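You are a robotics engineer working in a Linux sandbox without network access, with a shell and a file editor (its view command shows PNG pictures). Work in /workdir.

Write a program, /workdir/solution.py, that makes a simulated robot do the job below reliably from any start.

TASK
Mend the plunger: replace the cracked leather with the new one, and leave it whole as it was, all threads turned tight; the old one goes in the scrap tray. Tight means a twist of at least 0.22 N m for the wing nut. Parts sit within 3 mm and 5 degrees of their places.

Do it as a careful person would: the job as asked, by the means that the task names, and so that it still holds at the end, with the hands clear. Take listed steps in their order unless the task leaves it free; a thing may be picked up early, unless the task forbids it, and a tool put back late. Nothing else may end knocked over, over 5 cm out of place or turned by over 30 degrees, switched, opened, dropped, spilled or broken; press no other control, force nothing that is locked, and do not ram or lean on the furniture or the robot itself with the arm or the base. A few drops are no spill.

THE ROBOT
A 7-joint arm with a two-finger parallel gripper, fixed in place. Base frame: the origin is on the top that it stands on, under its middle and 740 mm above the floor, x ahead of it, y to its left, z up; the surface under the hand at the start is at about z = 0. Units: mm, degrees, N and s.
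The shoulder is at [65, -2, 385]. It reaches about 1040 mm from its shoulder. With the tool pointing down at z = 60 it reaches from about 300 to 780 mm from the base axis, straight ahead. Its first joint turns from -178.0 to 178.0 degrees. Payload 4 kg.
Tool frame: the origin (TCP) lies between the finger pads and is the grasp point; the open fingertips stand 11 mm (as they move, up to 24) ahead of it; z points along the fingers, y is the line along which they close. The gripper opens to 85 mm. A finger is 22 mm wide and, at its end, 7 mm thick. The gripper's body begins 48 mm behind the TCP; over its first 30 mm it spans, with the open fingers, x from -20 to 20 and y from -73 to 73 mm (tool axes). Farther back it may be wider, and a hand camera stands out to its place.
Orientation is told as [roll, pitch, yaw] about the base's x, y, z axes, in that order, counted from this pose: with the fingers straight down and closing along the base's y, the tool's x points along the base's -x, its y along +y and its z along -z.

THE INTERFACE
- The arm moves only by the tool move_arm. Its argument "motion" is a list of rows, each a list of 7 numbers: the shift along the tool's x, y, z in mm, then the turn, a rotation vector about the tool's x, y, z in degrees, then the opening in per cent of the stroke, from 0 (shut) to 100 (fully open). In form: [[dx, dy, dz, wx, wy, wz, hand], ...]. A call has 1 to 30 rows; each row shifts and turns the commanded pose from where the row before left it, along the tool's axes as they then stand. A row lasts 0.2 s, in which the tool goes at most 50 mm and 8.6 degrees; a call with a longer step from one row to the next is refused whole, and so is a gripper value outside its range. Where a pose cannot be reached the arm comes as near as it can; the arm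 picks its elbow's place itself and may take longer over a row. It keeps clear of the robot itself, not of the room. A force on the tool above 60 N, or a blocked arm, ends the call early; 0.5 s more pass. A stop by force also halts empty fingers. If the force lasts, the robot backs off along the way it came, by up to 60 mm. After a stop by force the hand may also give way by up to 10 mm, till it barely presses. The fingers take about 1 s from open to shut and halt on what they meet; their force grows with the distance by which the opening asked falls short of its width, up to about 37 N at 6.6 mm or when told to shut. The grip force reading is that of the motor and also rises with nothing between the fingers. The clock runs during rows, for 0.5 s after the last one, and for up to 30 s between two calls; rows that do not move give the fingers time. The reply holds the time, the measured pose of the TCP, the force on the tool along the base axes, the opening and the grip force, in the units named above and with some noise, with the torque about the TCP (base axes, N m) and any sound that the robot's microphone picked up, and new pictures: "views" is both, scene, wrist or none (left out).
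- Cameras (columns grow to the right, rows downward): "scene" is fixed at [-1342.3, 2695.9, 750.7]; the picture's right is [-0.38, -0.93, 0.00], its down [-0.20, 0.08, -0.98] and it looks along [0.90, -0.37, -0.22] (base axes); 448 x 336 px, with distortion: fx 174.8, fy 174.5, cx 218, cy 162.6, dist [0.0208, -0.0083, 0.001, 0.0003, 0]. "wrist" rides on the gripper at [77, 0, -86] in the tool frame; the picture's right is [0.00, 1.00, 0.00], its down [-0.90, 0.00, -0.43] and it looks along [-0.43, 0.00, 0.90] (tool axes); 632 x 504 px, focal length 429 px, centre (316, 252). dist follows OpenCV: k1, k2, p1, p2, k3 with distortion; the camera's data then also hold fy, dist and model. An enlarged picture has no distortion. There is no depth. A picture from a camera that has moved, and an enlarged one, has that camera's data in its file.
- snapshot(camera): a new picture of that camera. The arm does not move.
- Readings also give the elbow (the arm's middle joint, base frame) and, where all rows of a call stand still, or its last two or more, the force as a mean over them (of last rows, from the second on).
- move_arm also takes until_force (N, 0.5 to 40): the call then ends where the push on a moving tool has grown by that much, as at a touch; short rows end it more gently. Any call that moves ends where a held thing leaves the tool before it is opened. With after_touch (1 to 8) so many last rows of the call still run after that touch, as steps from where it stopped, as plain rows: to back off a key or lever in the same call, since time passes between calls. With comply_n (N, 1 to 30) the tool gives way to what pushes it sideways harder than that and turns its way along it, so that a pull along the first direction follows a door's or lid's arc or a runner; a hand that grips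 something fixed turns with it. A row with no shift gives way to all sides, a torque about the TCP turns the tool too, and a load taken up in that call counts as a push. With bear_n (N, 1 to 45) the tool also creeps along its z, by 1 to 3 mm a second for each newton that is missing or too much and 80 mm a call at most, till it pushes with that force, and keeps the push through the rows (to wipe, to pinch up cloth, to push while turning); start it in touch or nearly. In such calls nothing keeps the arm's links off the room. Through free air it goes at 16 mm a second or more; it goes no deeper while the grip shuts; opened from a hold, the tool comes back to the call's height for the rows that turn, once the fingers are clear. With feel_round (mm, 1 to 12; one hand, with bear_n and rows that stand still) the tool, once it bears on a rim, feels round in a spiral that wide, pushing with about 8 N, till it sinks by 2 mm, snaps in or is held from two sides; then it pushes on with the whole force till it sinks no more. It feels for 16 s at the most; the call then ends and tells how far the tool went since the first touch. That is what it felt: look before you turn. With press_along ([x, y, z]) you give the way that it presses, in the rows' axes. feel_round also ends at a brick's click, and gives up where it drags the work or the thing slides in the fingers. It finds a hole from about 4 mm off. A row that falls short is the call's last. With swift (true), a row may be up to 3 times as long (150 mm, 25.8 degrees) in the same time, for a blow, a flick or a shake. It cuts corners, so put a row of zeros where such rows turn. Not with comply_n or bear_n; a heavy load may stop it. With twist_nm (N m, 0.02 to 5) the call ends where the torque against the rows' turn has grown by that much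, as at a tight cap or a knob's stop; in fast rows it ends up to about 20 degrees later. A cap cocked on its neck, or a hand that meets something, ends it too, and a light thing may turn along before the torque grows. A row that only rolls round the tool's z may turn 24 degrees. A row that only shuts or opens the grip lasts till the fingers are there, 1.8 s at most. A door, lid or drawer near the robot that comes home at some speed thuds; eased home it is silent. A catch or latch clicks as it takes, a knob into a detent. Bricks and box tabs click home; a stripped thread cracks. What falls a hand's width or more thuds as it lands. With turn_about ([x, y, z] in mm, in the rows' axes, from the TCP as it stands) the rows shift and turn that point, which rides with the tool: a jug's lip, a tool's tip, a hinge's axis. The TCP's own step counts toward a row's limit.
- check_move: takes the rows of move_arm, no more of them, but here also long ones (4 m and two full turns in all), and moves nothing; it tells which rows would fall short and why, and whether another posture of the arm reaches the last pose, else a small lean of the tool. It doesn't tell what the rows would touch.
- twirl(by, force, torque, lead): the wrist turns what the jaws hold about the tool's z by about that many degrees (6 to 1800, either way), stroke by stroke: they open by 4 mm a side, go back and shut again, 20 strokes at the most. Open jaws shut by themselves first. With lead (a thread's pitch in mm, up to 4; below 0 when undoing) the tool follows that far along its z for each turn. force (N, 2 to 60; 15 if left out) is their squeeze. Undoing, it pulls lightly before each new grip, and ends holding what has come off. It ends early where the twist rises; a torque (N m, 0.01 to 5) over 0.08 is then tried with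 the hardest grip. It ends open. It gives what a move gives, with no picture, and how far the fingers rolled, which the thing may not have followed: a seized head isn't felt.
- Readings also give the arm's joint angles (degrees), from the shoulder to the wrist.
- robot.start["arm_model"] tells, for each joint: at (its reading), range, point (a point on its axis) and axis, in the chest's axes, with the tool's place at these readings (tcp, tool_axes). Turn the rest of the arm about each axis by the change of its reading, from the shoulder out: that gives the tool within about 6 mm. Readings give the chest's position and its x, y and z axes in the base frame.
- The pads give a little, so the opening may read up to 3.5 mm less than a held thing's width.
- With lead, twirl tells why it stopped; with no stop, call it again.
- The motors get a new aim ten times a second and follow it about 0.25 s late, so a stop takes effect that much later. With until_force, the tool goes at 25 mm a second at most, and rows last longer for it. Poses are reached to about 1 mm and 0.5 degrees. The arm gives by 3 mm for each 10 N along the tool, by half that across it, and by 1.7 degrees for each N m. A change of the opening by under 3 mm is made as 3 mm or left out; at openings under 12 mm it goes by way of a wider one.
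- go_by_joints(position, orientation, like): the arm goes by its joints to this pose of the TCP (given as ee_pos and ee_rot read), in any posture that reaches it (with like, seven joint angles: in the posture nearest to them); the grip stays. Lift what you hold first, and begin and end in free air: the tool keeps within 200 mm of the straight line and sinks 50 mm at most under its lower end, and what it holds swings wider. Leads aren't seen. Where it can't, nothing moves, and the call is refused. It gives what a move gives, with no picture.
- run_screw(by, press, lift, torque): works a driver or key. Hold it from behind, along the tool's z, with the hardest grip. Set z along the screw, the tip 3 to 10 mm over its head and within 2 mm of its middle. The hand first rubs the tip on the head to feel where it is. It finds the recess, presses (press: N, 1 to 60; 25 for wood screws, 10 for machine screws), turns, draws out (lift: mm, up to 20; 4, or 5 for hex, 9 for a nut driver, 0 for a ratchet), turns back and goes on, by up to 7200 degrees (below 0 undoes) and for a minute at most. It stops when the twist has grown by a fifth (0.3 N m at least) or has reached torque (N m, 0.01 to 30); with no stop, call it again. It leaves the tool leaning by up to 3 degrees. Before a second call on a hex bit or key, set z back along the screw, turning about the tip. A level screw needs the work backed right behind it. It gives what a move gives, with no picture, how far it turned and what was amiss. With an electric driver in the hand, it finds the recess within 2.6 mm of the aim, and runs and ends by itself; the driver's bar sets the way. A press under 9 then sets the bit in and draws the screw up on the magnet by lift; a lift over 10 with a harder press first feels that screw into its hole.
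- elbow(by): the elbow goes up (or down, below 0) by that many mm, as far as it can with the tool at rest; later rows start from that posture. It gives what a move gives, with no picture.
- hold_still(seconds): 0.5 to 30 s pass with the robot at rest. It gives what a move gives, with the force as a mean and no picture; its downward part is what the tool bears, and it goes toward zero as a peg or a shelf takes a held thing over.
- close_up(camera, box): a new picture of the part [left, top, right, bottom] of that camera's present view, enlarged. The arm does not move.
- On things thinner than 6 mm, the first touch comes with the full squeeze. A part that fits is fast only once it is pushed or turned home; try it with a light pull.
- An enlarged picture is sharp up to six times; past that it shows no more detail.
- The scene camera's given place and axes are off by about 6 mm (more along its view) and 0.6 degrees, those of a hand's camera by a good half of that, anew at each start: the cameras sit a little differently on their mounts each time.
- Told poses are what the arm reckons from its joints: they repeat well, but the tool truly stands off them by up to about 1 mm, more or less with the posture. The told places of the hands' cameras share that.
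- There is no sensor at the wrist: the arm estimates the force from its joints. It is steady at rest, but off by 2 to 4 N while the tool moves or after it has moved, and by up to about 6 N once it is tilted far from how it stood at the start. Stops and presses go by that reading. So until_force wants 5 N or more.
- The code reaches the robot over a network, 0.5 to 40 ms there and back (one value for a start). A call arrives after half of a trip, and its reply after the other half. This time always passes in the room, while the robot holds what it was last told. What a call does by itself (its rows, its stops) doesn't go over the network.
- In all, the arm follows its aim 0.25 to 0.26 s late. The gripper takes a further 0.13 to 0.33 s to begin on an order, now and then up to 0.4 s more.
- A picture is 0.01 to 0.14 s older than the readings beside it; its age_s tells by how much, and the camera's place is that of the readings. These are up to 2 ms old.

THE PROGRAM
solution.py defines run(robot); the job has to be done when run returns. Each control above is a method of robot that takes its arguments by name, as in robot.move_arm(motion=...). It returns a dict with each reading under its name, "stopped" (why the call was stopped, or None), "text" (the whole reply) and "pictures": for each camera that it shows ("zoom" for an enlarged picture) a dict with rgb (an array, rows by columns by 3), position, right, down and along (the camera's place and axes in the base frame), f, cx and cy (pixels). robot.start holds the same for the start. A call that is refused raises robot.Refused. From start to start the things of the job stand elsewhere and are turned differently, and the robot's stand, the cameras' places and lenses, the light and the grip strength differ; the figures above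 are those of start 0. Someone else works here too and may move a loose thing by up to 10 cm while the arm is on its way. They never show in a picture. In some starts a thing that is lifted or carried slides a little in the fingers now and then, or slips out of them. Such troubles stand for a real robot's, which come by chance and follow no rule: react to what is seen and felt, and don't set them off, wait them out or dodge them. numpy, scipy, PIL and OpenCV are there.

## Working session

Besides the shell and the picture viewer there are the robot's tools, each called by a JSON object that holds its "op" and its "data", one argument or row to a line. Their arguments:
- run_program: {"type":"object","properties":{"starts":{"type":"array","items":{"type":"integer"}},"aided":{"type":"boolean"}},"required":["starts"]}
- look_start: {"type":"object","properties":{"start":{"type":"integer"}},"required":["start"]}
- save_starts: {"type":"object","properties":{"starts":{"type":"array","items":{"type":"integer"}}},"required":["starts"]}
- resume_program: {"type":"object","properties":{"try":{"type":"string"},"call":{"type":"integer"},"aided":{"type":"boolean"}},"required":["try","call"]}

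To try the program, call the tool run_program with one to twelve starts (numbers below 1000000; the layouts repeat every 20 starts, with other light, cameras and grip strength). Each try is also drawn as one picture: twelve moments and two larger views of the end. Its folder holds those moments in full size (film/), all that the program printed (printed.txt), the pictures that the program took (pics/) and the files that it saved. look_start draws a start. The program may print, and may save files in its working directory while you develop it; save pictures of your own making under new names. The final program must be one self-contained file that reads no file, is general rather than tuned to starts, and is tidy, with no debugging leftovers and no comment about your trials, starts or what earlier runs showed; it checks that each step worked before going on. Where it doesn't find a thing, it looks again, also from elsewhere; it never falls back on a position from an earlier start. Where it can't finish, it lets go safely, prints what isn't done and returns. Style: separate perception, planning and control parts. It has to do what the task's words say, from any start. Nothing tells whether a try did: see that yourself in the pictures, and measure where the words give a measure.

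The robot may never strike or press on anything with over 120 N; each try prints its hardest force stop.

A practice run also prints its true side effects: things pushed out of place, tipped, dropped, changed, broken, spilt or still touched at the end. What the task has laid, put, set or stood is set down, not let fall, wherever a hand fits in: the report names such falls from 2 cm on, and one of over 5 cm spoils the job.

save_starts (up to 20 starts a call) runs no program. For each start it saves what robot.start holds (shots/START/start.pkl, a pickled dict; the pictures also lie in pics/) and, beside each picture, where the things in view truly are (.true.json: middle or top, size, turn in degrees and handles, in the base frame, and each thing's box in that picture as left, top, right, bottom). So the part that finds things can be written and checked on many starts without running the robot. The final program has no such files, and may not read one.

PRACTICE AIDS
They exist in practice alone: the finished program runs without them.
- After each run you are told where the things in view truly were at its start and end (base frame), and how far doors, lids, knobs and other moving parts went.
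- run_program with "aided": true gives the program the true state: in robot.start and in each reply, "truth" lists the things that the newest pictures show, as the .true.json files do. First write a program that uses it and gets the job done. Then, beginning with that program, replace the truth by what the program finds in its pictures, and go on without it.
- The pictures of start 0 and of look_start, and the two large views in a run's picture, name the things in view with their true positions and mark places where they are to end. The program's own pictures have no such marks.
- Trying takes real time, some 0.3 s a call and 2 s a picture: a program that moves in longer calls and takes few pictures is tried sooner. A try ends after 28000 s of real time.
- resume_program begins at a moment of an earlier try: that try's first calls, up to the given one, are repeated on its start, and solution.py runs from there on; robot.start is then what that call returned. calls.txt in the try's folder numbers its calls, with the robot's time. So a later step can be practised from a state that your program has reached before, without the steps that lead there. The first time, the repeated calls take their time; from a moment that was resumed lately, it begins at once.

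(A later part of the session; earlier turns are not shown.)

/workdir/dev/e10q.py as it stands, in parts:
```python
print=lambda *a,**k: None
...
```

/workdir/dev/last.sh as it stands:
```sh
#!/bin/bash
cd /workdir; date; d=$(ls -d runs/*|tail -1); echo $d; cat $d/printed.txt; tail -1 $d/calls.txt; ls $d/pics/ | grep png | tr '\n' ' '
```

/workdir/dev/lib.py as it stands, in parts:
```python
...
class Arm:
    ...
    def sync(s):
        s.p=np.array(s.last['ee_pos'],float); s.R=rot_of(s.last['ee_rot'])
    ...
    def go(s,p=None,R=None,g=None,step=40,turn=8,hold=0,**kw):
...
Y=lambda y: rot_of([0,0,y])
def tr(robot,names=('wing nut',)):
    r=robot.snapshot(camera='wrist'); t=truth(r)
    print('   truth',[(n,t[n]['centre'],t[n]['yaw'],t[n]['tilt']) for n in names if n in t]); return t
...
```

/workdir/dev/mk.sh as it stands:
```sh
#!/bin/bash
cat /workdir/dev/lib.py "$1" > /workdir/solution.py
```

View /workdir/dev/m.png

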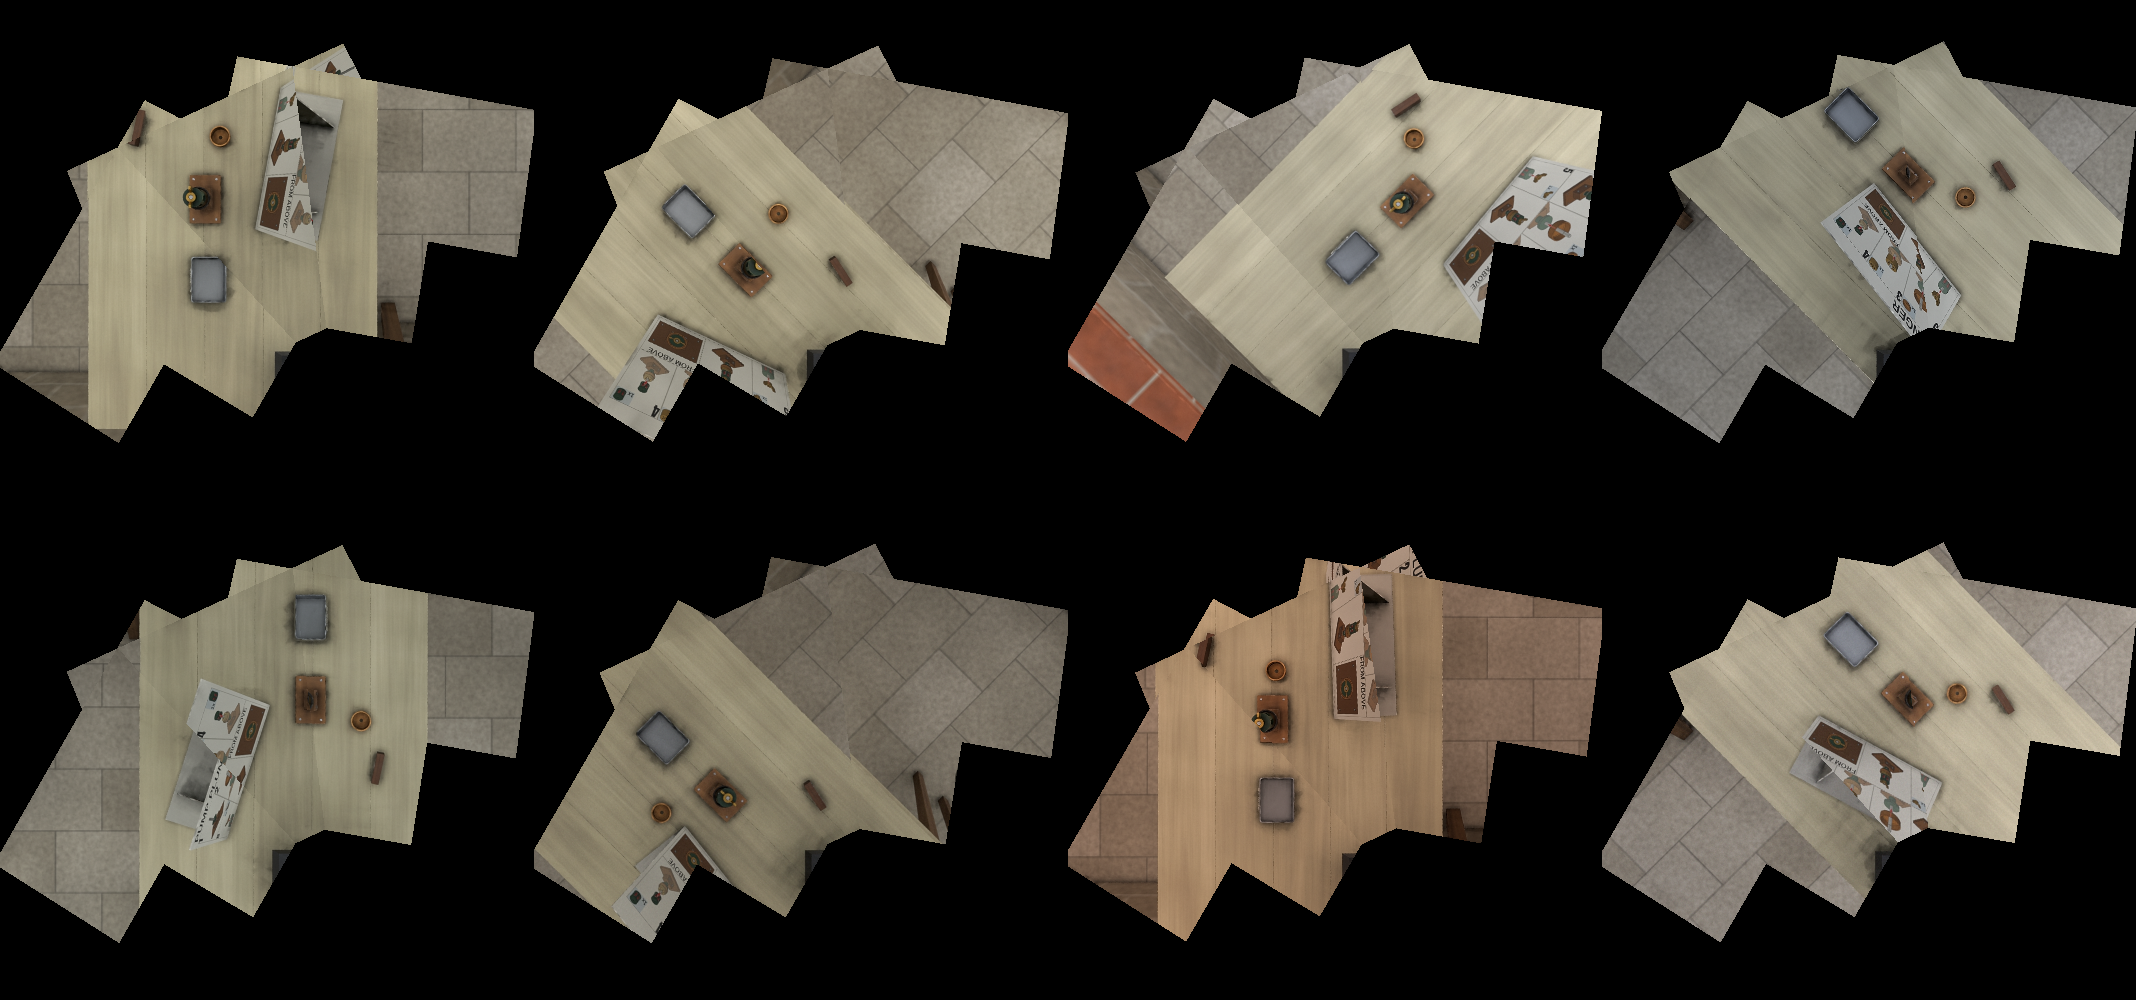

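```bash
cd /workdir; awk '$2>309 && $2<317' runs/008_start9/calls.txt; cat > dev/e11.py <<'EOF'
def run(robot):
    a=Arm(robot); a.g=0
    P=np.array([450,280,0.]); n=('brass ring',)
    def sh(t):
        l=a.last;print(t,l['t'],l['ee_pos'],l['ee_rot'],l['ft_force'],(l['stopped'] or '')[:150])
    for off,mode in (((0,1.5),'feel'),((2.5,0),'feel'),((0,-3.5),'feel'),((-1.5,0),'ring'),((0,-1.5),'ring'),((1,1),'comply'),((-1,-1),'twist')):
        o=np.array([*off,0]);a.sync();a.go([a.p[0],a.p[1],203],step=10);a.go(P+o+[0,0,203],Y(-150),hold=1);a.sync();a.go(P+o+[0,0,203],Y(-150),hold=1);sh('== %s %s'%(off,mode))
        a.go(P+o+[0,0,150],until_force=7,step=5);sh('down')
        if not a.last['stopped']: continue
        if mode=='feel':
            a.last=robot.move_arm(motion=[[0,0,0,0,0,0,0]]*5,bear_n=6,feel_round=4);sh('feel');print([x for x in a.last['text'].split('\n')][-3:])
        elif mode=='comply':
            a.last=robot.move_arm(motion=[[0,0,0,0,0,0,0]]*15,bear_n=10,comply_n=2);sh('comply')
        elif mode=='twist':
            a.last=robot.move_arm(motion=[[0,0,0,0,0,3,0]]*5+[[0,0,0,0,0,-3,0]]*5,bear_n=8);sh('twist')
        else:
            for r in (1,1.7,2.5):
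                th=np.linspace(0,2*np.pi,13);pts=np.vstack([[0,0],r*np.c_[np.cos(th),np.sin(th)],[0,0]])
                a.last=robot.move_arm(motion=[[0,0,2,0,0,0,0]]*(r==1)+[[*map(float,d),0,0,0,0,0] for d in np.diff(pts,axis=0)]);sh('ring')
        tr(robot,n)
EOF
dev/mk.sh dev/e11.py
```

```text
212 310.0 s move_arm
213 311.9 s move_arm
214 312.9 s move_arm
215 313.8 s move_arm
216 313.8 s snapshot
217 314.9 s move_arm
218 316.0 s move_arm
```

{"op": "resume_program", "data": {
  "try": "runs/008_start9",
  "call": 216,
  "aided": true
}}

```text
start 9: the program ran to its end; ended at 415 s after 46 calls; force stops 0; side effects: plunger ring is still touched; plunger cup old was dropped, not set down; picture: runs/014_start9/film.png
truly, at the start (base frame, mm): new leather middle [513.0, 434.0, 10.0], turned -55.0 degrees; brass ring middle [450.0, 280.0, 93.0], turned 180.0 degrees; valve cage middle [450.0, 280.0, 125.0], turned 180.0 degrees; wing nut middle [450.0, 280.0, 155.0], turned 180.0 degrees; cracked leather middle [450.0, 280.0, 85.0], turned 180.0 degrees; leaflet middle [480.0, 19.0, 133.0], turned 162.0 degrees
truly, at the end (base frame, mm): new leather middle [450.0, 279.0, 85.0], turned -49.0 degrees; brass ring middle [450.0, 279.0, 149.0], turned -180.0 degrees; valve cage middle [401.0, 449.0, 18.0], turned -180.0 degrees; wing nut middle [350.0, 420.0, 12.0], turned -161.0 degrees; leaflet middle [480.0, 19.0, 133.0], turned 162.0 degrees; scrap tray middle [210.0, 280.0, 13.0], turned 180.0 degrees
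l got
feel 369.6 [449.2, 280.7, 176.5] [0.2, -0.3, -149.7] [-0.1, 1.1, -1.3] stopped in row 5: it sank and bears again, or is held from two sides; the commanded pose is now the measured one
['chest position: [-0.2, -0.1, 384.7]', 'chest axes: [[1.0, 0.0, 0.0], [0.0, 1.0, 0.0], [0.0, 0.0, 1.0]]', 'stopped in row 5: it sank and bears again, or is held from two sides; the commanded pose is now the measured one']
   truth [('brass ring', [449.0, 281.0, 153.0], -179.0, 0)]
== (-1.5, 0) ring 372.5 [448.5, 279.8, 203.0] [0.0, 0.2, -150.2] [-0.1, 1.9, -2.5] 
down 374.6 [448.6, 279.8, 176.1] [0.0, 0.2, -150.3] [1.3, -0.3, -1.7] stopped in row 8: the force on the tool changed by as much as was asked; the commanded pose now lies on the row's line, as far along as the tool got
ring 378.1 [449.0, 280.4, 173.9] [0.0, 0.2, -150.2] [0.9, -1.3, -2.3] 
ring 381.4 [449.0, 280.4, 174.4] [0.0, 0.2, -150.2] [0.3, 0.9, -1.8] 
ring 384.7 [449.0, 280.3, 174.3] [-0.1, 0.1, -150.4] [1.1, -0.5, -1.3] 
   truth [('brass ring', [449.0, 280.0, 151.0], 180.0, 1)]
== (0, -1.5) ring 387.7 [450.6, 278.7, 202.5] [-0.1, -0.1, -149.9] [0.3, 0.8, -2.3] 
down 389.8 [450.1, 279.0, 176.1] [-0.2, -0.1, -149.9] [2.1, 2.4, -2.1] stopped in row 8: the force on the tool changed by as much as was asked; the commanded pose now lies on the row's line, as far along as the tool got
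ring 393.3 [450.5, 279.2, 176.1] [-0.2, -0.1, -149.8] [0.5, 1.9, 3.6] 
ring 396.6 [450.1, 279.4, 173.3] [-0.2, 0.0, -149.9] [0.3, 2.1, -3.3] 
ring 399.9 [450.3, 279.3, 173.9] [-0.2, 0.1, -149.9] [-0.5, 2.2, -2.6] 
   truth [('brass ring', [451.0, 279.0, 151.0], -180.0, 0)]
== (1, 1) comply 402.9 [451.3, 281.2, 203.0] [0.4, 0.2, -150.4] [0.2, -0.7, -1.5] 
down 404.2 [451.9, 281.1, 192.8] [0.4, 0.2, -150.4] [1.2, 0.3, -1.8] stopped in row 4: the force on the tool changed by as much as was asked; the commanded pose now lies on the row's line, as far along as the tool got
comply 407.8 [450.0, 280.4, 153.4] [1.1, 0.9, -149.4] [-0.6, -0.5, -1.8] 
   truth [('brass ring', [450.0, 280.0, 130.0], -179.0, 3)]
== (-1, -1) twist 411.1 [449.5, 279.0, 202.9] [-0.3, -0.2, -149.8] [0.6, 0.6, -1.9] 
down 412.4 [449.7, 279.0, 193.3] [-0.3, -0.2, -149.8] [1.2, 1.2, -2.2] stopped in row 4: the force on the tool changed by as much as was asked; the commanded pose now lies on the row's line, as far along as the tool got
twist 414.9 [449.4, 279.2, 172.2] [-0.3, 0.2, -149.9] [2.2, -0.1, -0.5] 
   truth [('brass ring', [450.0, 279.0, 149.0], -180.0, 0)]
```

```bash
/workdir/dev/last.sh | cut -c1-330
```

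```text
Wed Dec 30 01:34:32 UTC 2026
runs/014_start9
== (0, 1.5) feel 317.8 [449.8, 281.5, 203.5] [0.1, 0.2, -150.0] [0.0, -1.1, -2.1] 
down 319.1 [450.2, 281.8, 194.4] [0.1, 0.2, -150.0] [1.8, -0.5, -2.1] stopped in row 4: the force on the tool changed by as much as was asked; the commanded pose now lies on the row's line, as far along as the tool got
feel 337.3 [449.6, 279.2, 117.1] [-0.2, 0.4, -149.8] [0.5, 1.8, -1.7] stopped in row 5: it sank and bears again, or is held from two sides; the commanded pose is now the measured one
['chest position: [-0.2, -0.1, 384.7]', 'chest axes: [[1.0, 0.0, 0.0], [0.0, 1.0, 0.0], [0.0, 0.0, 1.0]]', 'stopped in row 5: it sank and bears again, or is held from two sides; the commanded pose is now the measured one']
   truth [('brass ring', [450.0, 279.0, 93.0], -180.0, 0)]
== (2.5, 0) feel 341.4 [453.1, 280.0, 202.5] [0.0, -0.1, -150.4] [1.0, 0.7, -1.9] 
down 342.8 [452.4, 279.5, 194.1] [0.0, -0.1, -150.4] [1.1, 1.1, -2.5] stopped in row 5: the force on the tool changed by as much as was asked; the commanded pose now lies on the row's line, as far along as the tool got
feel 357.2 [450.0, 280.1, 116.7] [0.0, 0.1, -150.7] [1.3, 0.0, -0.6] stopped in row 5: it sank and bears again, or is held from two sides; the commanded pose is now the measured one
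['chest position: [-0.2, -0.1, 384.7]', 'chest axes: [[1.0, 0.0, 0.0], [0.0, 1.0, 0.0], [0.0, 0.0, 1.0]]', 'stopped in row 5: it sank and bears again, or is held from two sides; the commanded pose is now the measured one']
   truth [('brass ring', [450.0, 280.0, 93.0], 180.0, 0)]
== (0, -3.5) feel 361.3 [450.5, 276.1, 202.1] [0.0, 0.1, -149.7] [0.0, 0.2, -1.8] 
down 362.7 [451.2, 277.0, 193.6] [0.0, 0.1, -149.7] [1.9, 0.5, -1.5] stopped in row 4: the force on the tool changed by as much as was asked; the commanded pose now lies on the row's line, as far along as the tool got
feel 369.6 [449.2, 280.7, 176.5] [0.2, -0.3, -149.7] [-0.1, 1.1, -1.3] stopped in row 5: it sank and bears again, or is held from two sides; the commanded pose is now the measured one
['chest position: [-0.2, -0.1, 384.7]', 'chest axes: [[1.0, 0.0, 0.0], [0.0, 1.0, 0.0], [0.0, 0.0, 1.0]]', 'stopped in row 5: it sank and bears again, or is held from two sides; the commanded pose is now the measured one']
   truth [('brass ring', [449.0, 281.0, 153.0], -179.0, 0)]
== (-1.5, 0) ring 372.5 [448.5, 279.8, 203.0] [0.0, 0.2, -150.2] [-0.1, 1.9, -2.5] 
down 374.6 [448.6, 279.8, 176.1] [0.0, 0.2, -150.3] [1.3, -0.3, -1.7] stopped in row 8: the force on the tool changed by as much as was asked; the commanded pose now lies on the row's line, as far along as the tool got
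ring 378.1 [449.0, 280.4, 173.9] [0.0, 0.2, -150.2] [0.9, -1.3, -2.3] 
ring 381.4 [449.0, 280.4, 174.4] [0.0, 0.2, -150.2] [0.3, 0.9, -1.8] 
ring 384.7 [449.0, 280.3, 174.3] [-0.1, 0.1, -150.4] [1.1, -0.5, -1.3] 
   truth [('brass ring', [449.0, 280.0, 151.0], 180.0, 1)]
== (0, -1.5) ring 387.7 [450.6, 278.7, 202.5] [-0.1, -0.1, -149.9] [0.3, 0.8, -2.3] 
down 389.8 [450.1, 279.0, 176.1] [-0.2, -0.1, -149.9] [2.1, 2.4, -2.1] stopped in row 8: the force on the tool changed by as much as was asked; the commanded pose now lies on the row's line, as far along as the tool got
ring 393.3 [450.5, 279.2, 176.1] [-0.2, -0.1, -149.8] [0.5, 1.9, 3.6] 
ring 396.6 [450.1, 279.4, 173.3] [-0.2, 0.0, -149.9] [0.3, 2.1, -3.3] 
ring 399.9 [450.3, 279.3, 173.9] [-0.2, 0.1, -149.9] [-0.5, 2.2, -2.6] 
   truth [('brass ring', [451.0, 279.0, 151.0], -180.0, 0)]
== (1, 1) comply 402.9 [451.3, 281.2, 203.0] [0.4, 0.2, -150.4] [0.2, -0.7, -1.5] 
down 404.2 [451.9, 281.1, 192.8] [0.4, 0.2, -150.4] [1.2, 0.3, -1.8] stopped in row 4: the force on the tool changed by as much as was asked; the commanded pose now lies on the row's line, as far along as the tool got
comply 407.8 [450.0, 280.4, 153.4] [1.1, 0.9, -149.4] [-0.6, -0.5, -1.8] 
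   truth [('brass ring', [450.0, 280.0, 130.0], -179.0, 3)]
== (-1, -1) twist 411.1 [449.5, 279.0, 202.9] [-0.3, -0.2, -149.8] [0.6, 0.6, -1.9] 
down 412.4 [449.7, 279.0, 193.3] [-0.3, -0.2, -149.8] [1.2, 1.2, -2.2] stopped in row 4: the force on the tool changed by as much as was asked; the commanded pose now lies on the row's line, as far along as the tool got
twist 414.9 [449.4, 279.2, 172.2] [-0.3, 0.2, -149.9] [2.2, -0.1, -0.5] 
   truth [('brass ring', [450.0, 279.0, 149.0], -180.0, 0)]
262 414.9 s snapshot
258_wrist.png 266_wrist.png 273_wrist.png 279_wrist.png 288_wrist.png 297_wrist.png 303_wrist.png 309_wrist.png 
```

```bash
cd /workdir; ls; ls dev; cat dev/lib.py; cat dev/data.py; cat dev/mk.sh dev/last.sh dev/mont.py
```

```text
dev
pics
runs
shots
solution.py
start0
data.py
e1.py
e10.py
e10q.py
e11.py
e2.py
e3.py
e4.py
e5.py
e6.py
e7.py
e8.py
e9.py
last.sh
lib.py
m.png
m0.png
m1.png
mk.sh
mont.py
import numpy as np, cv2, json
from scipy.spatial.transform import Rotation as Rot
DOWN=np.diag([-1.,1.,-1.])
CAM=np.array([77.,0,-86.])
def rot_of(rpy): return Rot.from_euler('xyz',rpy,degrees=True).as_matrix()@DOWN
def rpy_of(R): return Rot.from_matrix(R@DOWN).as_euler('xyz',degrees=True)
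class Arm:
    def __init__(s,robot):
        s.r=robot; s.last=robot.start
        s.p=np.array(s.last['ee_pos'],float); s.R=rot_of(s.last['ee_rot']); s.g=min(100,s.last['finger_gap']/.85)
    def sync(s):
        s.p=np.array(s.last['ee_pos'],float); s.R=rot_of(s.last['ee_rot'])
    def rows(s,p,R,g,step=40,turn=8):
        rv=Rot.from_matrix(s.R.T@R).as_rotvec(degrees=True)
        n=int(max(1,np.ceil(np.linalg.norm(p-s.p)/step),np.ceil(np.linalg.norm(rv)/turn)))
        out=[];Rc=s.R.copy();d=(p-s.p)/n;dR=Rot.from_rotvec(rv/n,degrees=True).as_matrix()
        for i in range(n):
            out.append([*map(float,Rc.T@d),*map(float,rv/n),float(g)]);Rc=Rc@dR
        return out
    def go(s,p=None,R=None,g=None,step=40,turn=8,hold=0,**kw):
        p=s.p if p is None else np.array(p,float);R=s.R if R is None else R;g=s.g if g is None else g
        rows=s.rows(p,R,g,step,turn)+[[0,0,0,0,0,0,float(g)]]*hold
        for i in range(0,len(rows),30):
            s.last=s.r.move_arm(motion=rows[i:i+30],**kw)
            if s.last['stopped']: break
        s.g=g
        if s.last['stopped'] or kw.get('bear_n') or kw.get('comply_n'): s.sync()
        else: s.p,s.R=p,R
        return s.last
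    def show(s,tag=''):
        l=s.last
        ex=[x for x in l['text'].split('\n') if x.split(':')[0] not in ('t','ee_pos','ee_rot','ft_force','moment','finger_gap','gripper_force','elbow','chest position','chest axes','pictures','truth','joint angles','mean force') and not x.startswith('joints allow')]
        print(tag,l['t'],l['ee_pos'],l['ee_rot'],'F',l.get('mean force',l['ft_force']),'M',l['moment'],'gap',l['finger_gap'],round(l['gripper_force']),'J',[round(x) for x in l['joint angles']],(l['stopped'] or '')[:40],[x[:200] for x in ex if x!=l['stopped']] or '')
    def look(s,target,az,elev,dist):
        """camera at dist from the target, looking along azimuth az, elev degrees below level"""
        R=Rot.from_euler('z',az,degrees=True).as_matrix()@Rot.from_euler('y',-(64.4-elev),degrees=True).as_matrix()@DOWN
        along=R@np.array([-.4324,0,.9016])
        return np.array(target)-along*dist-R@CAM,R
def truth(rep): 
    t=rep['truth']
    t=t['things'] if isinstance(t,dict) else t
    return {x['name']:x for x in t}

Y=lambda y: rot_of([0,0,y])
def tr(robot,names=('wing nut',)):
    r=robot.snapshot(camera='wrist'); t=truth(r)
    print('   truth',[(n,t[n]['centre'],t[n]['yaw'],t[n]['tilt']) for n in names if n in t]); return t
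def roll(a,deg,dz=0,step=20,g=None,hold=0,**kw):
    n=int(np.ceil(abs(deg)/step)); g=a.g if g is None else g
    rows=[[0,0,-dz/n,0,0,-deg/n,g]]*n+[[0,0,0,0,0,0,g]]*hold
    a.last=a.r.move_arm(motion=rows,**kw); a.g=g
    if a.last['stopped'] or kw.get('bear_n'): a.sync()
    else: a.p=a.p+[0,0,dz]; a.R=Rot.from_euler('z',deg,degrees=True).as_matrix()@a.R

def fine(a,p,R,n=2):
    p=np.array(p,float)
    for i in range(n):
        a.sync(); a.go(p,R,hold=1)
        e=np.array(a.last['ee_pos'])-p
    print('     err',e.round(2),Rot.from_matrix(rot_of(a.last['ee_rot'])@R.T).as_rotvec(degrees=True).round(2))
def T(y,t): return Rot.from_euler('z',y,degrees=True).as_matrix()@Rot.from_euler('y',t,degrees=True).as_matrix()@DOWN
A=('wing nut','valve cage','brass ring','cracked leather','new leather')
class Kin:
    def __init__(s,start):
        m=start['arm_model']; s.at=np.array(m['at']); s.lim=np.array(m['range'])
        o=np.array(start['chest position']); C=np.array(start['chest axes']).T
        s.pt=np.array(m['point'])@C.T+o; s.ax=np.array(m['axis'])@C.T; s.ax/=np.linalg.norm(s.ax,axis=1)[:,None]
        s.p=C@np.array(m['tcp'])+o; s.R=C@Rot.from_matrix(np.array(m['tool_axes']).T).as_matrix()
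    def fk(s,q):
        R=np.eye(3);t=np.zeros(3);pts=[];axs=[]
        Q=Rot.from_rotvec(s.ax*np.radians(q-s.at)[:,None]).as_matrix()
        for i in range(7):
            pts.append(R@s.pt[i]+t);axs.append(R@s.ax[i])
            t=t+R@(s.pt[i]-Q[i]@s.pt[i]);R=R@Q[i]
        return R@s.p+t,R@s.R,np.array(pts),np.array(axs)
    def ik(s,p,R,q0):
        q=np.array(q0,float)
        for it in range(80):
            pp,RR,pts,axs=s.fk(q)
            e=np.r_[(p-pp)/300,Rot.from_matrix(R@RR.T).as_rotvec()]
            J=np.vstack([np.cross(axs,pp-pts).T/300,axs.T])
            Ji=J.T@np.linalg.inv(J@J.T+1e-4*np.eye(6))
            n=np.zeros(7);n[2]=-np.radians(q[2])*.5
            dq=np.degrees(Ji@e+((np.eye(7)-Ji@J)@n if it<60 else 0))
            dq*=min(1,15/max(abs(dq).max(),1e-9))
            q=np.clip(q+dq,s.lim[:,0]+3,s.lim[:,1]-3)
            if abs(dq).max()<.02: break
        return q,np.linalg.norm(e)<2e-3
def joints_to(a,K,p,R):
    az=np.degrees(np.arctan2(p[1],p[0]))
    q,ok=K.ik(p,R,[az,30,0,90,0,50,0])
    a.last=a.r.go_by_joints(position=list(map(float,p)),orientation=list(map(float,rpy_of(R))),like=list(map(float,q)));a.sync();a.show('joints %s %s'%(ok,q.round()))
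import glob,json,cv2,numpy as np
def load(f):
    j=json.load(open(f[:-4]+'.json'));j={k:(np.array(v) if isinstance(v,list) else v) for k,v in j.items()}
    j['rgb']=cv2.imread(f)[:,:,::-1].copy();j['file']=f;return j
def survey(s):
    d=glob.glob(f'/workdir/runs/01[23]_start{s}')[0]
    return [load(f) for f in sorted(glob.glob(d+'/pics/*wrist.png'))[1:]],json.load(open(d+'/truth.json'))
#!/bin/bash
cat /workdir/dev/lib.py "$1" > /workdir/solution.py
#!/bin/bash
cd /workdir; date; d=$(ls -d runs/*|tail -1); echo $d; cat $d/printed.txt; tail -1 $d/calls.txt; ls $d/pics/ | grep png | tr '\n' ' '
import sys,cv2,numpy as np
out=sys.argv[1];cols=int(sys.argv[2]);fs=sys.argv[3:]
ims=[]
for f in fs:
    i=cv2.imread(f); i=cv2.resize(i,(632,504)) if i.shape[:2]!=(504,632) else i
    cv2.putText(i,'/'.join(f.split('/')[-3:]),(4,14),0,.45,(0,255,255),1);ims.append(i)
while len(ims)%cols: ims.append(np.zeros_like(ims[0]))
cv2.imwrite(out,np.vstack([np.hstack(ims[i:i+cols]) for i in range(0,len(ims),cols)]))
```

```bash
cd /workdir; ls runs; cat shots/9/pics/*wrist*.true.json | head -150; ls shots/9 shots/9/pics
```

```text
002_start1
003_start9
004_start9
005_start9
006_start9
007_start9
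008_start9
009_start9
010_start9
011_start9
012_start0
012_start1
012_start2
012_start3
012_start4
012_start5
012_start6
012_start7
012_start8
012_start9
013_start10
013_start11
013_start12
013_start13
013_start14
013_start15
013_start16
013_start17
013_start18
013_start19
014_start9
{"time_s": 0.0, "things": [{"name": "new leather", "centre": [513.0, 434.0, 10.0], "size": [58.0, 58.0, 19.0], "yaw": -55.0, "tilt": 0, "foot_top_z": [0.0, 19.0], "box": [446, 176, 495, 223]}, {"name": "brass ring", "centre": [450.0, 280.0, 93.0], "size": [45.0, 45.0, 28.0], "yaw": 180.0, "tilt": 0, "foot_top_z": [79.0, 107.0], "box": [335, 143, 376, 171]}, {"name": "valve cage", "centre": [450.0, 280.0, 125.0], "size": [45.0, 45.0, 36.0], "yaw": 180.0, "tilt": 0, "foot_top_z": [107.0, 143.0], "box": [336, 148, 385, 203]}, {"name": "wing nut", "centre": [450.0, 280.0, 155.0], "size": [48.0, 21.0, 24.0], "yaw": 180.0, "tilt": 0, "foot_top_z": [143.0, 167.0], "box": [350, 159, 374, 212]}, {"name": "cracked leather", "centre": [450.0, 280.0, 85.0], "size": [58.0, 58.0, 19.0], "yaw": 180.0, "tilt": 0, "foot_top_z": [75.0, 94.0], "box": [329, 137, 385, 187]}, {"name": "leaflet", "centre": [480.0, 19.0, 133.0], "size": [420.0, 193.0, 265.0], "yaw": 162.0, "tilt": 0, "foot_top_z": [0.0, 265.0], "box": [0, 0, 258, 422]}]}shots/9:
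pics
start.pkl

shots/9/pics:
000_scene.json
000_scene.png
000_scene.true.json
000_wrist.json
000_wrist.png
000_wrist.true.json
```

```bash
cd /workdir; ls runs/012_start9/pics; python3 dev/mont.py dev/m.png 3 $(ls runs/012_start9/pics/*wrist.png | head -9); cat runs/012_start9/truth.json | head -c 2500; cat dev/e10.py
```

```text
000_scene.json
000_scene.png
000_wrist.json
000_wrist.png
004_wrist.json
004_wrist.png
006_wrist.json
006_wrist.png
009_wrist.json
009_wrist.png
011_wrist.json
011_wrist.png
014_wrist.json
014_wrist.png
016_wrist.json
016_wrist.png
019_wrist.json
019_wrist.png
{"new leather": {"name": "new leather", "centre": [513.0, 434.0, 10.0], "size": [58.0, 58.0, 19.0], "yaw": -55.0, "tilt": 0, "foot_top_z": [0.0, 19.0]}, "brass ring": {"name": "brass ring", "centre": [450.0, 280.0, 93.0], "size": [45.0, 45.0, 28.0], "yaw": 180.0, "tilt": 0, "foot_top_z": [79.0, 107.0]}, "valve cage": {"name": "valve cage", "centre": [450.0, 280.0, 125.0], "size": [45.0, 45.0, 36.0], "yaw": 180.0, "tilt": 0, "foot_top_z": [107.0, 143.0]}, "wing nut": {"name": "wing nut", "centre": [450.0, 280.0, 155.0], "size": [48.0, 21.0, 24.0], "yaw": 180.0, "tilt": 0, "foot_top_z": [143.0, 167.0]}, "cracked leather": {"name": "cracked leather", "centre": [450.0, 280.0, 85.0], "size": [58.0, 58.0, 19.0], "yaw": 180.0, "tilt": 0, "foot_top_z": [75.0, 94.0]}, "scrap tin": {"name": "scrap tin", "top": [210.0, 280.0, 4.0], "size": [124.0, 94.0], "yaw": 180.0}, "leaflet": {"name": "leaflet", "centre": [480.0, 19.0, 133.0], "size": [420.0, 193.0, 265.0], "yaw": 162.0, "tilt": 0, "foot_top_z": [0.0, 265.0]}, "scrap tray": {"name": "scrap tray", "centre": [210.0, 280.0, 13.0], "size": [130.0, 100.0, 25.0], "yaw": 180.0, "tilt": 0, "foot_top_z": [0.0, 25.0]}, "press block": {"name": "press block",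 "centre": [650.0, 480.0, 11.0], "size": [90.0, 22.0, 22.0], "yaw": 168.0, "tilt": 0, "foot_top_z": [0.0, 22.0]}}def run(robot):
    a=Arm(robot);K=Kin(robot.start);seen={}
    def shot():
        r=robot.snapshot(camera='wrist');seen.update(truth(r))
    a.go([a.p[0],a.p[1],480])
    for i,az in enumerate((60,25,-10)):
        R=T(az-180,22);c=np.array([590*np.cos(np.radians(az)),590*np.sin(np.radians(az)),640])
        if i==0: joints_to(a,K,c-R@CAM,R)
        else: a.go(c-R@CAM,R,hold=1);a.show()
        shot()
    P=np.array(seen['wing nut']['centre']);P[2]=0
    az=np.degrees(np.arctan2(P[1],P[0]))
    for i,(dy,z,t) in enumerate(((0,400,20),(-90,330,0),(0,270,0),(90,330,0))):
        R=T(az-180+dy,t)
        if i==0: joints_to(a,K,P+[0,0,z],R)
        else: a.go(P+[0,0,z],R,hold=1);a.show()
        shot()
    json.dump(seen,open('truth.json','w'))
```

View /workdir/dev/m.png

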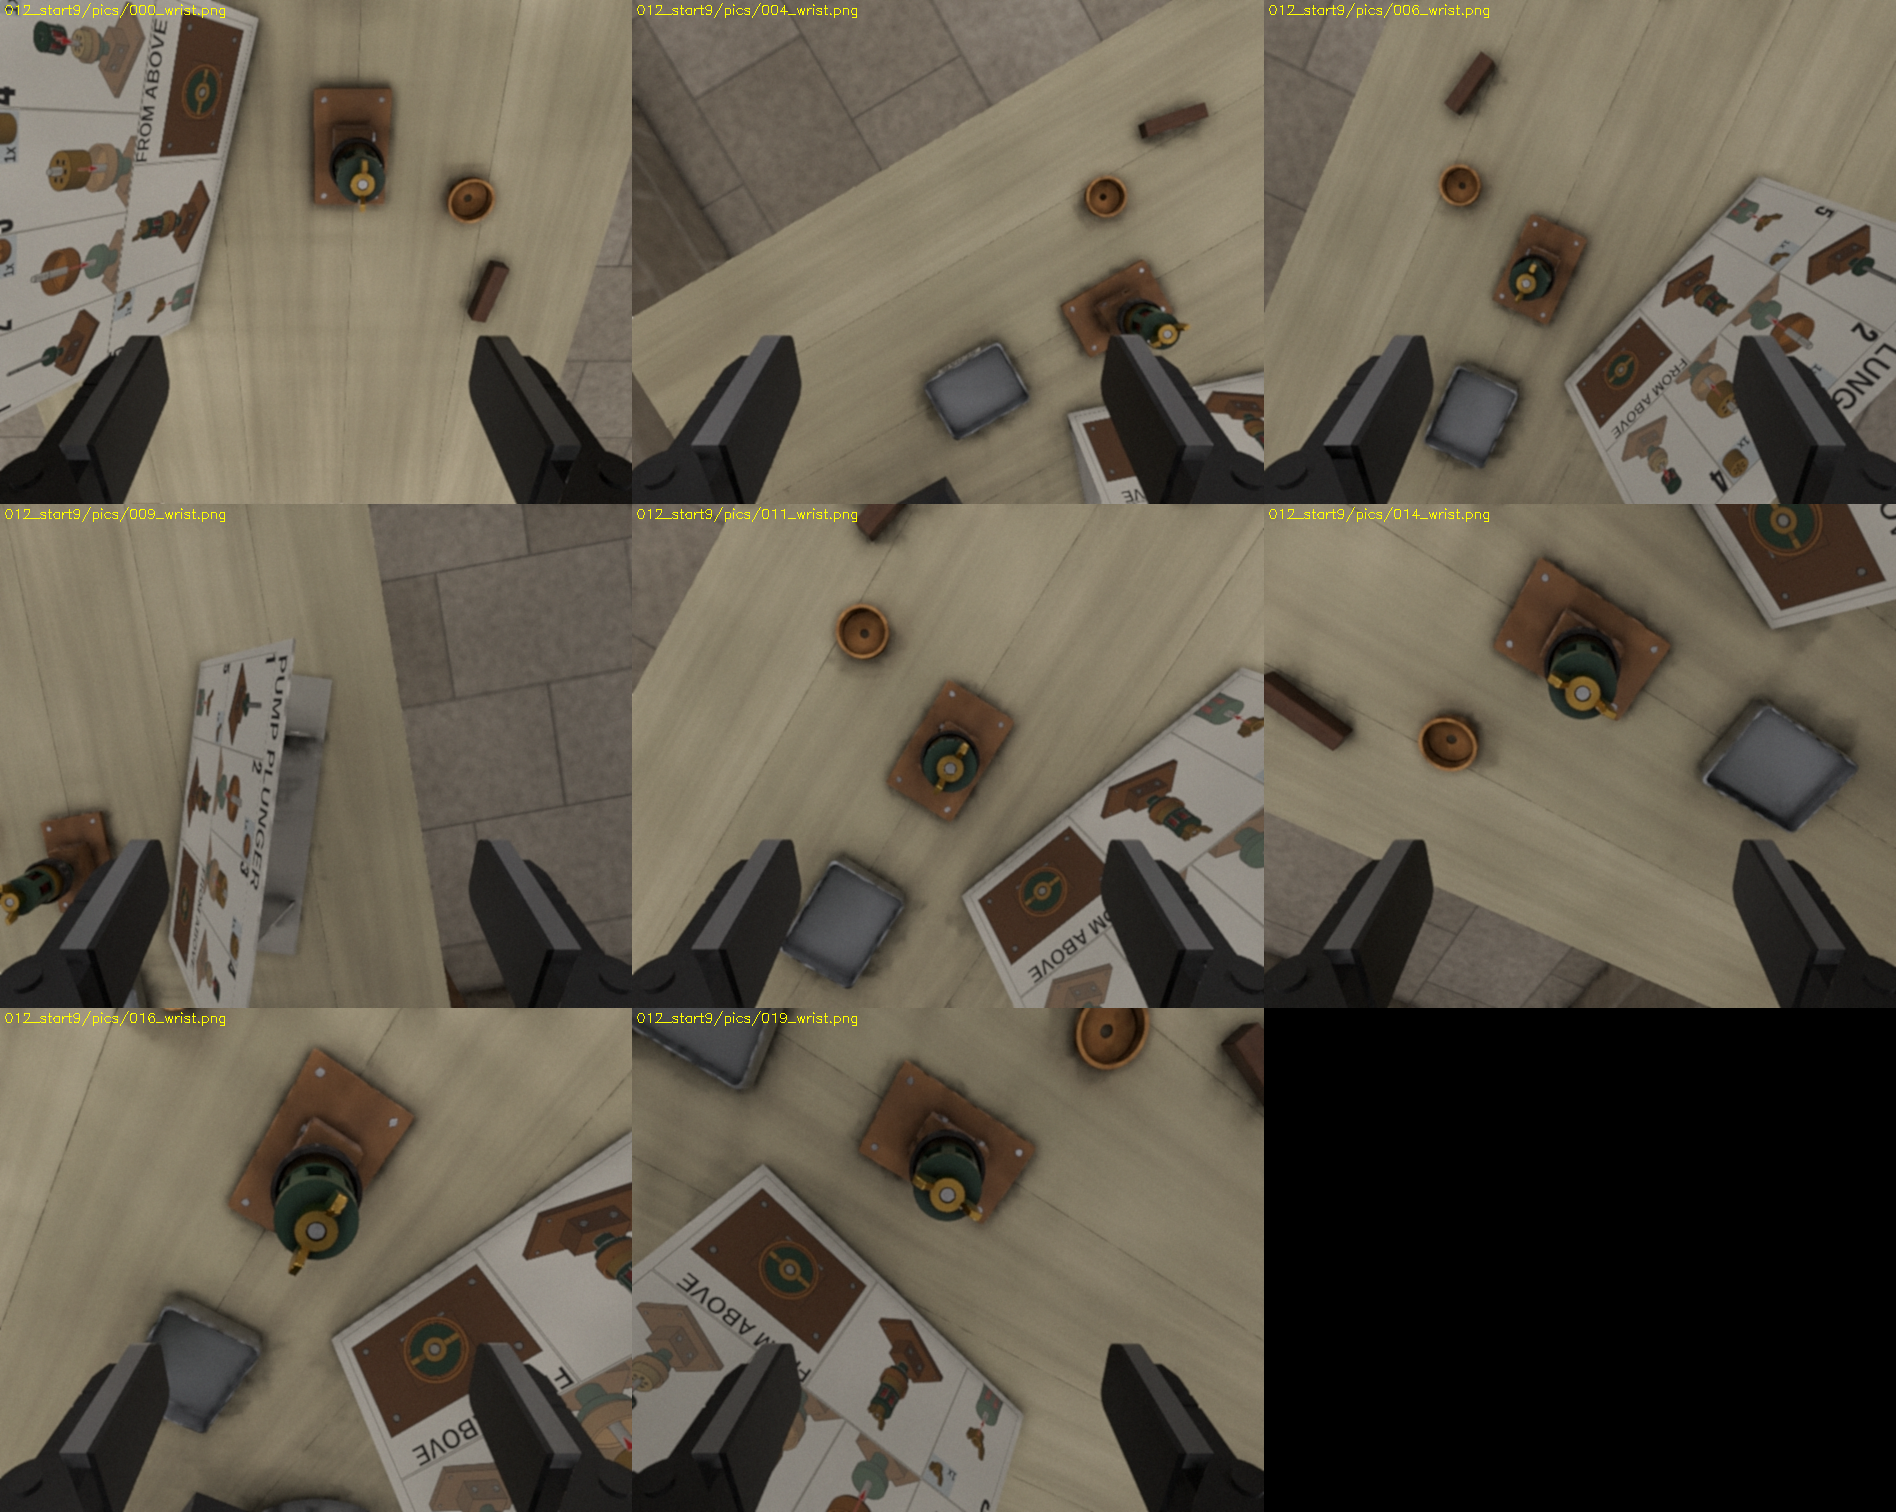

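```bash
cd /workdir; for r in 003 004 005 006 007 008; do echo $r: $(ls runs/${r}_start9/pics | grep png | tr '\n' ' '); done; python3 dev/mont.py dev/m.png 4 $(ls runs/006_start9/pics/*.png | grep -v scene | tail -12)
```

```text
003: 000_scene.png 000_wrist.png 003_wrist.png 004_zoom.png 005_zoom.png 006_zoom.png 010_wrist.png 011_zoom.png 013_wrist.png 014_zoom.png 017_wrist.png 018_zoom.png 022_wrist.png 023_zoom.png
004: 000_scene.png 000_wrist.png 005_wrist.png 007_wrist.png 023_wrist.png 033_wrist.png 042_wrist.png 052_wrist.png
005: 000_scene.png 000_wrist.png 008_wrist.png 071_wrist.png 074_wrist.png 092_wrist.png 103_wrist.png
006: 104_wrist.png 106_wrist.png 111_wrist.png 115_wrist.png 120_zoom.png 127_wrist.png 133_wrist.png 138_wrist.png 142_wrist.png 145_zoom.png 152_wrist.png 159_wrist.png 163_wrist.png 167_wrist.png 171_zoom.png
007: 175_wrist.png 180_wrist.png 182_wrist.png 190_wrist.png 191_zoom.png 194_wrist.png 196_wrist.png 198_wrist.png 202_wrist.png 207_wrist.png 210_wrist.png 212_wrist.png 214_wrist.png 217_wrist.png 218_zoom.png 220_wrist.png
008: 222_wrist.png 242_wrist.png 245_wrist.png 256_wrist.png 263_wrist.png 265_wrist.png 267_wrist.png 270_wrist.png 279_wrist.png 286_wrist.png 288_wrist.png 290_wrist.png 293_wrist.png 303_wrist.png 304_zoom.png 320_wrist.png
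```

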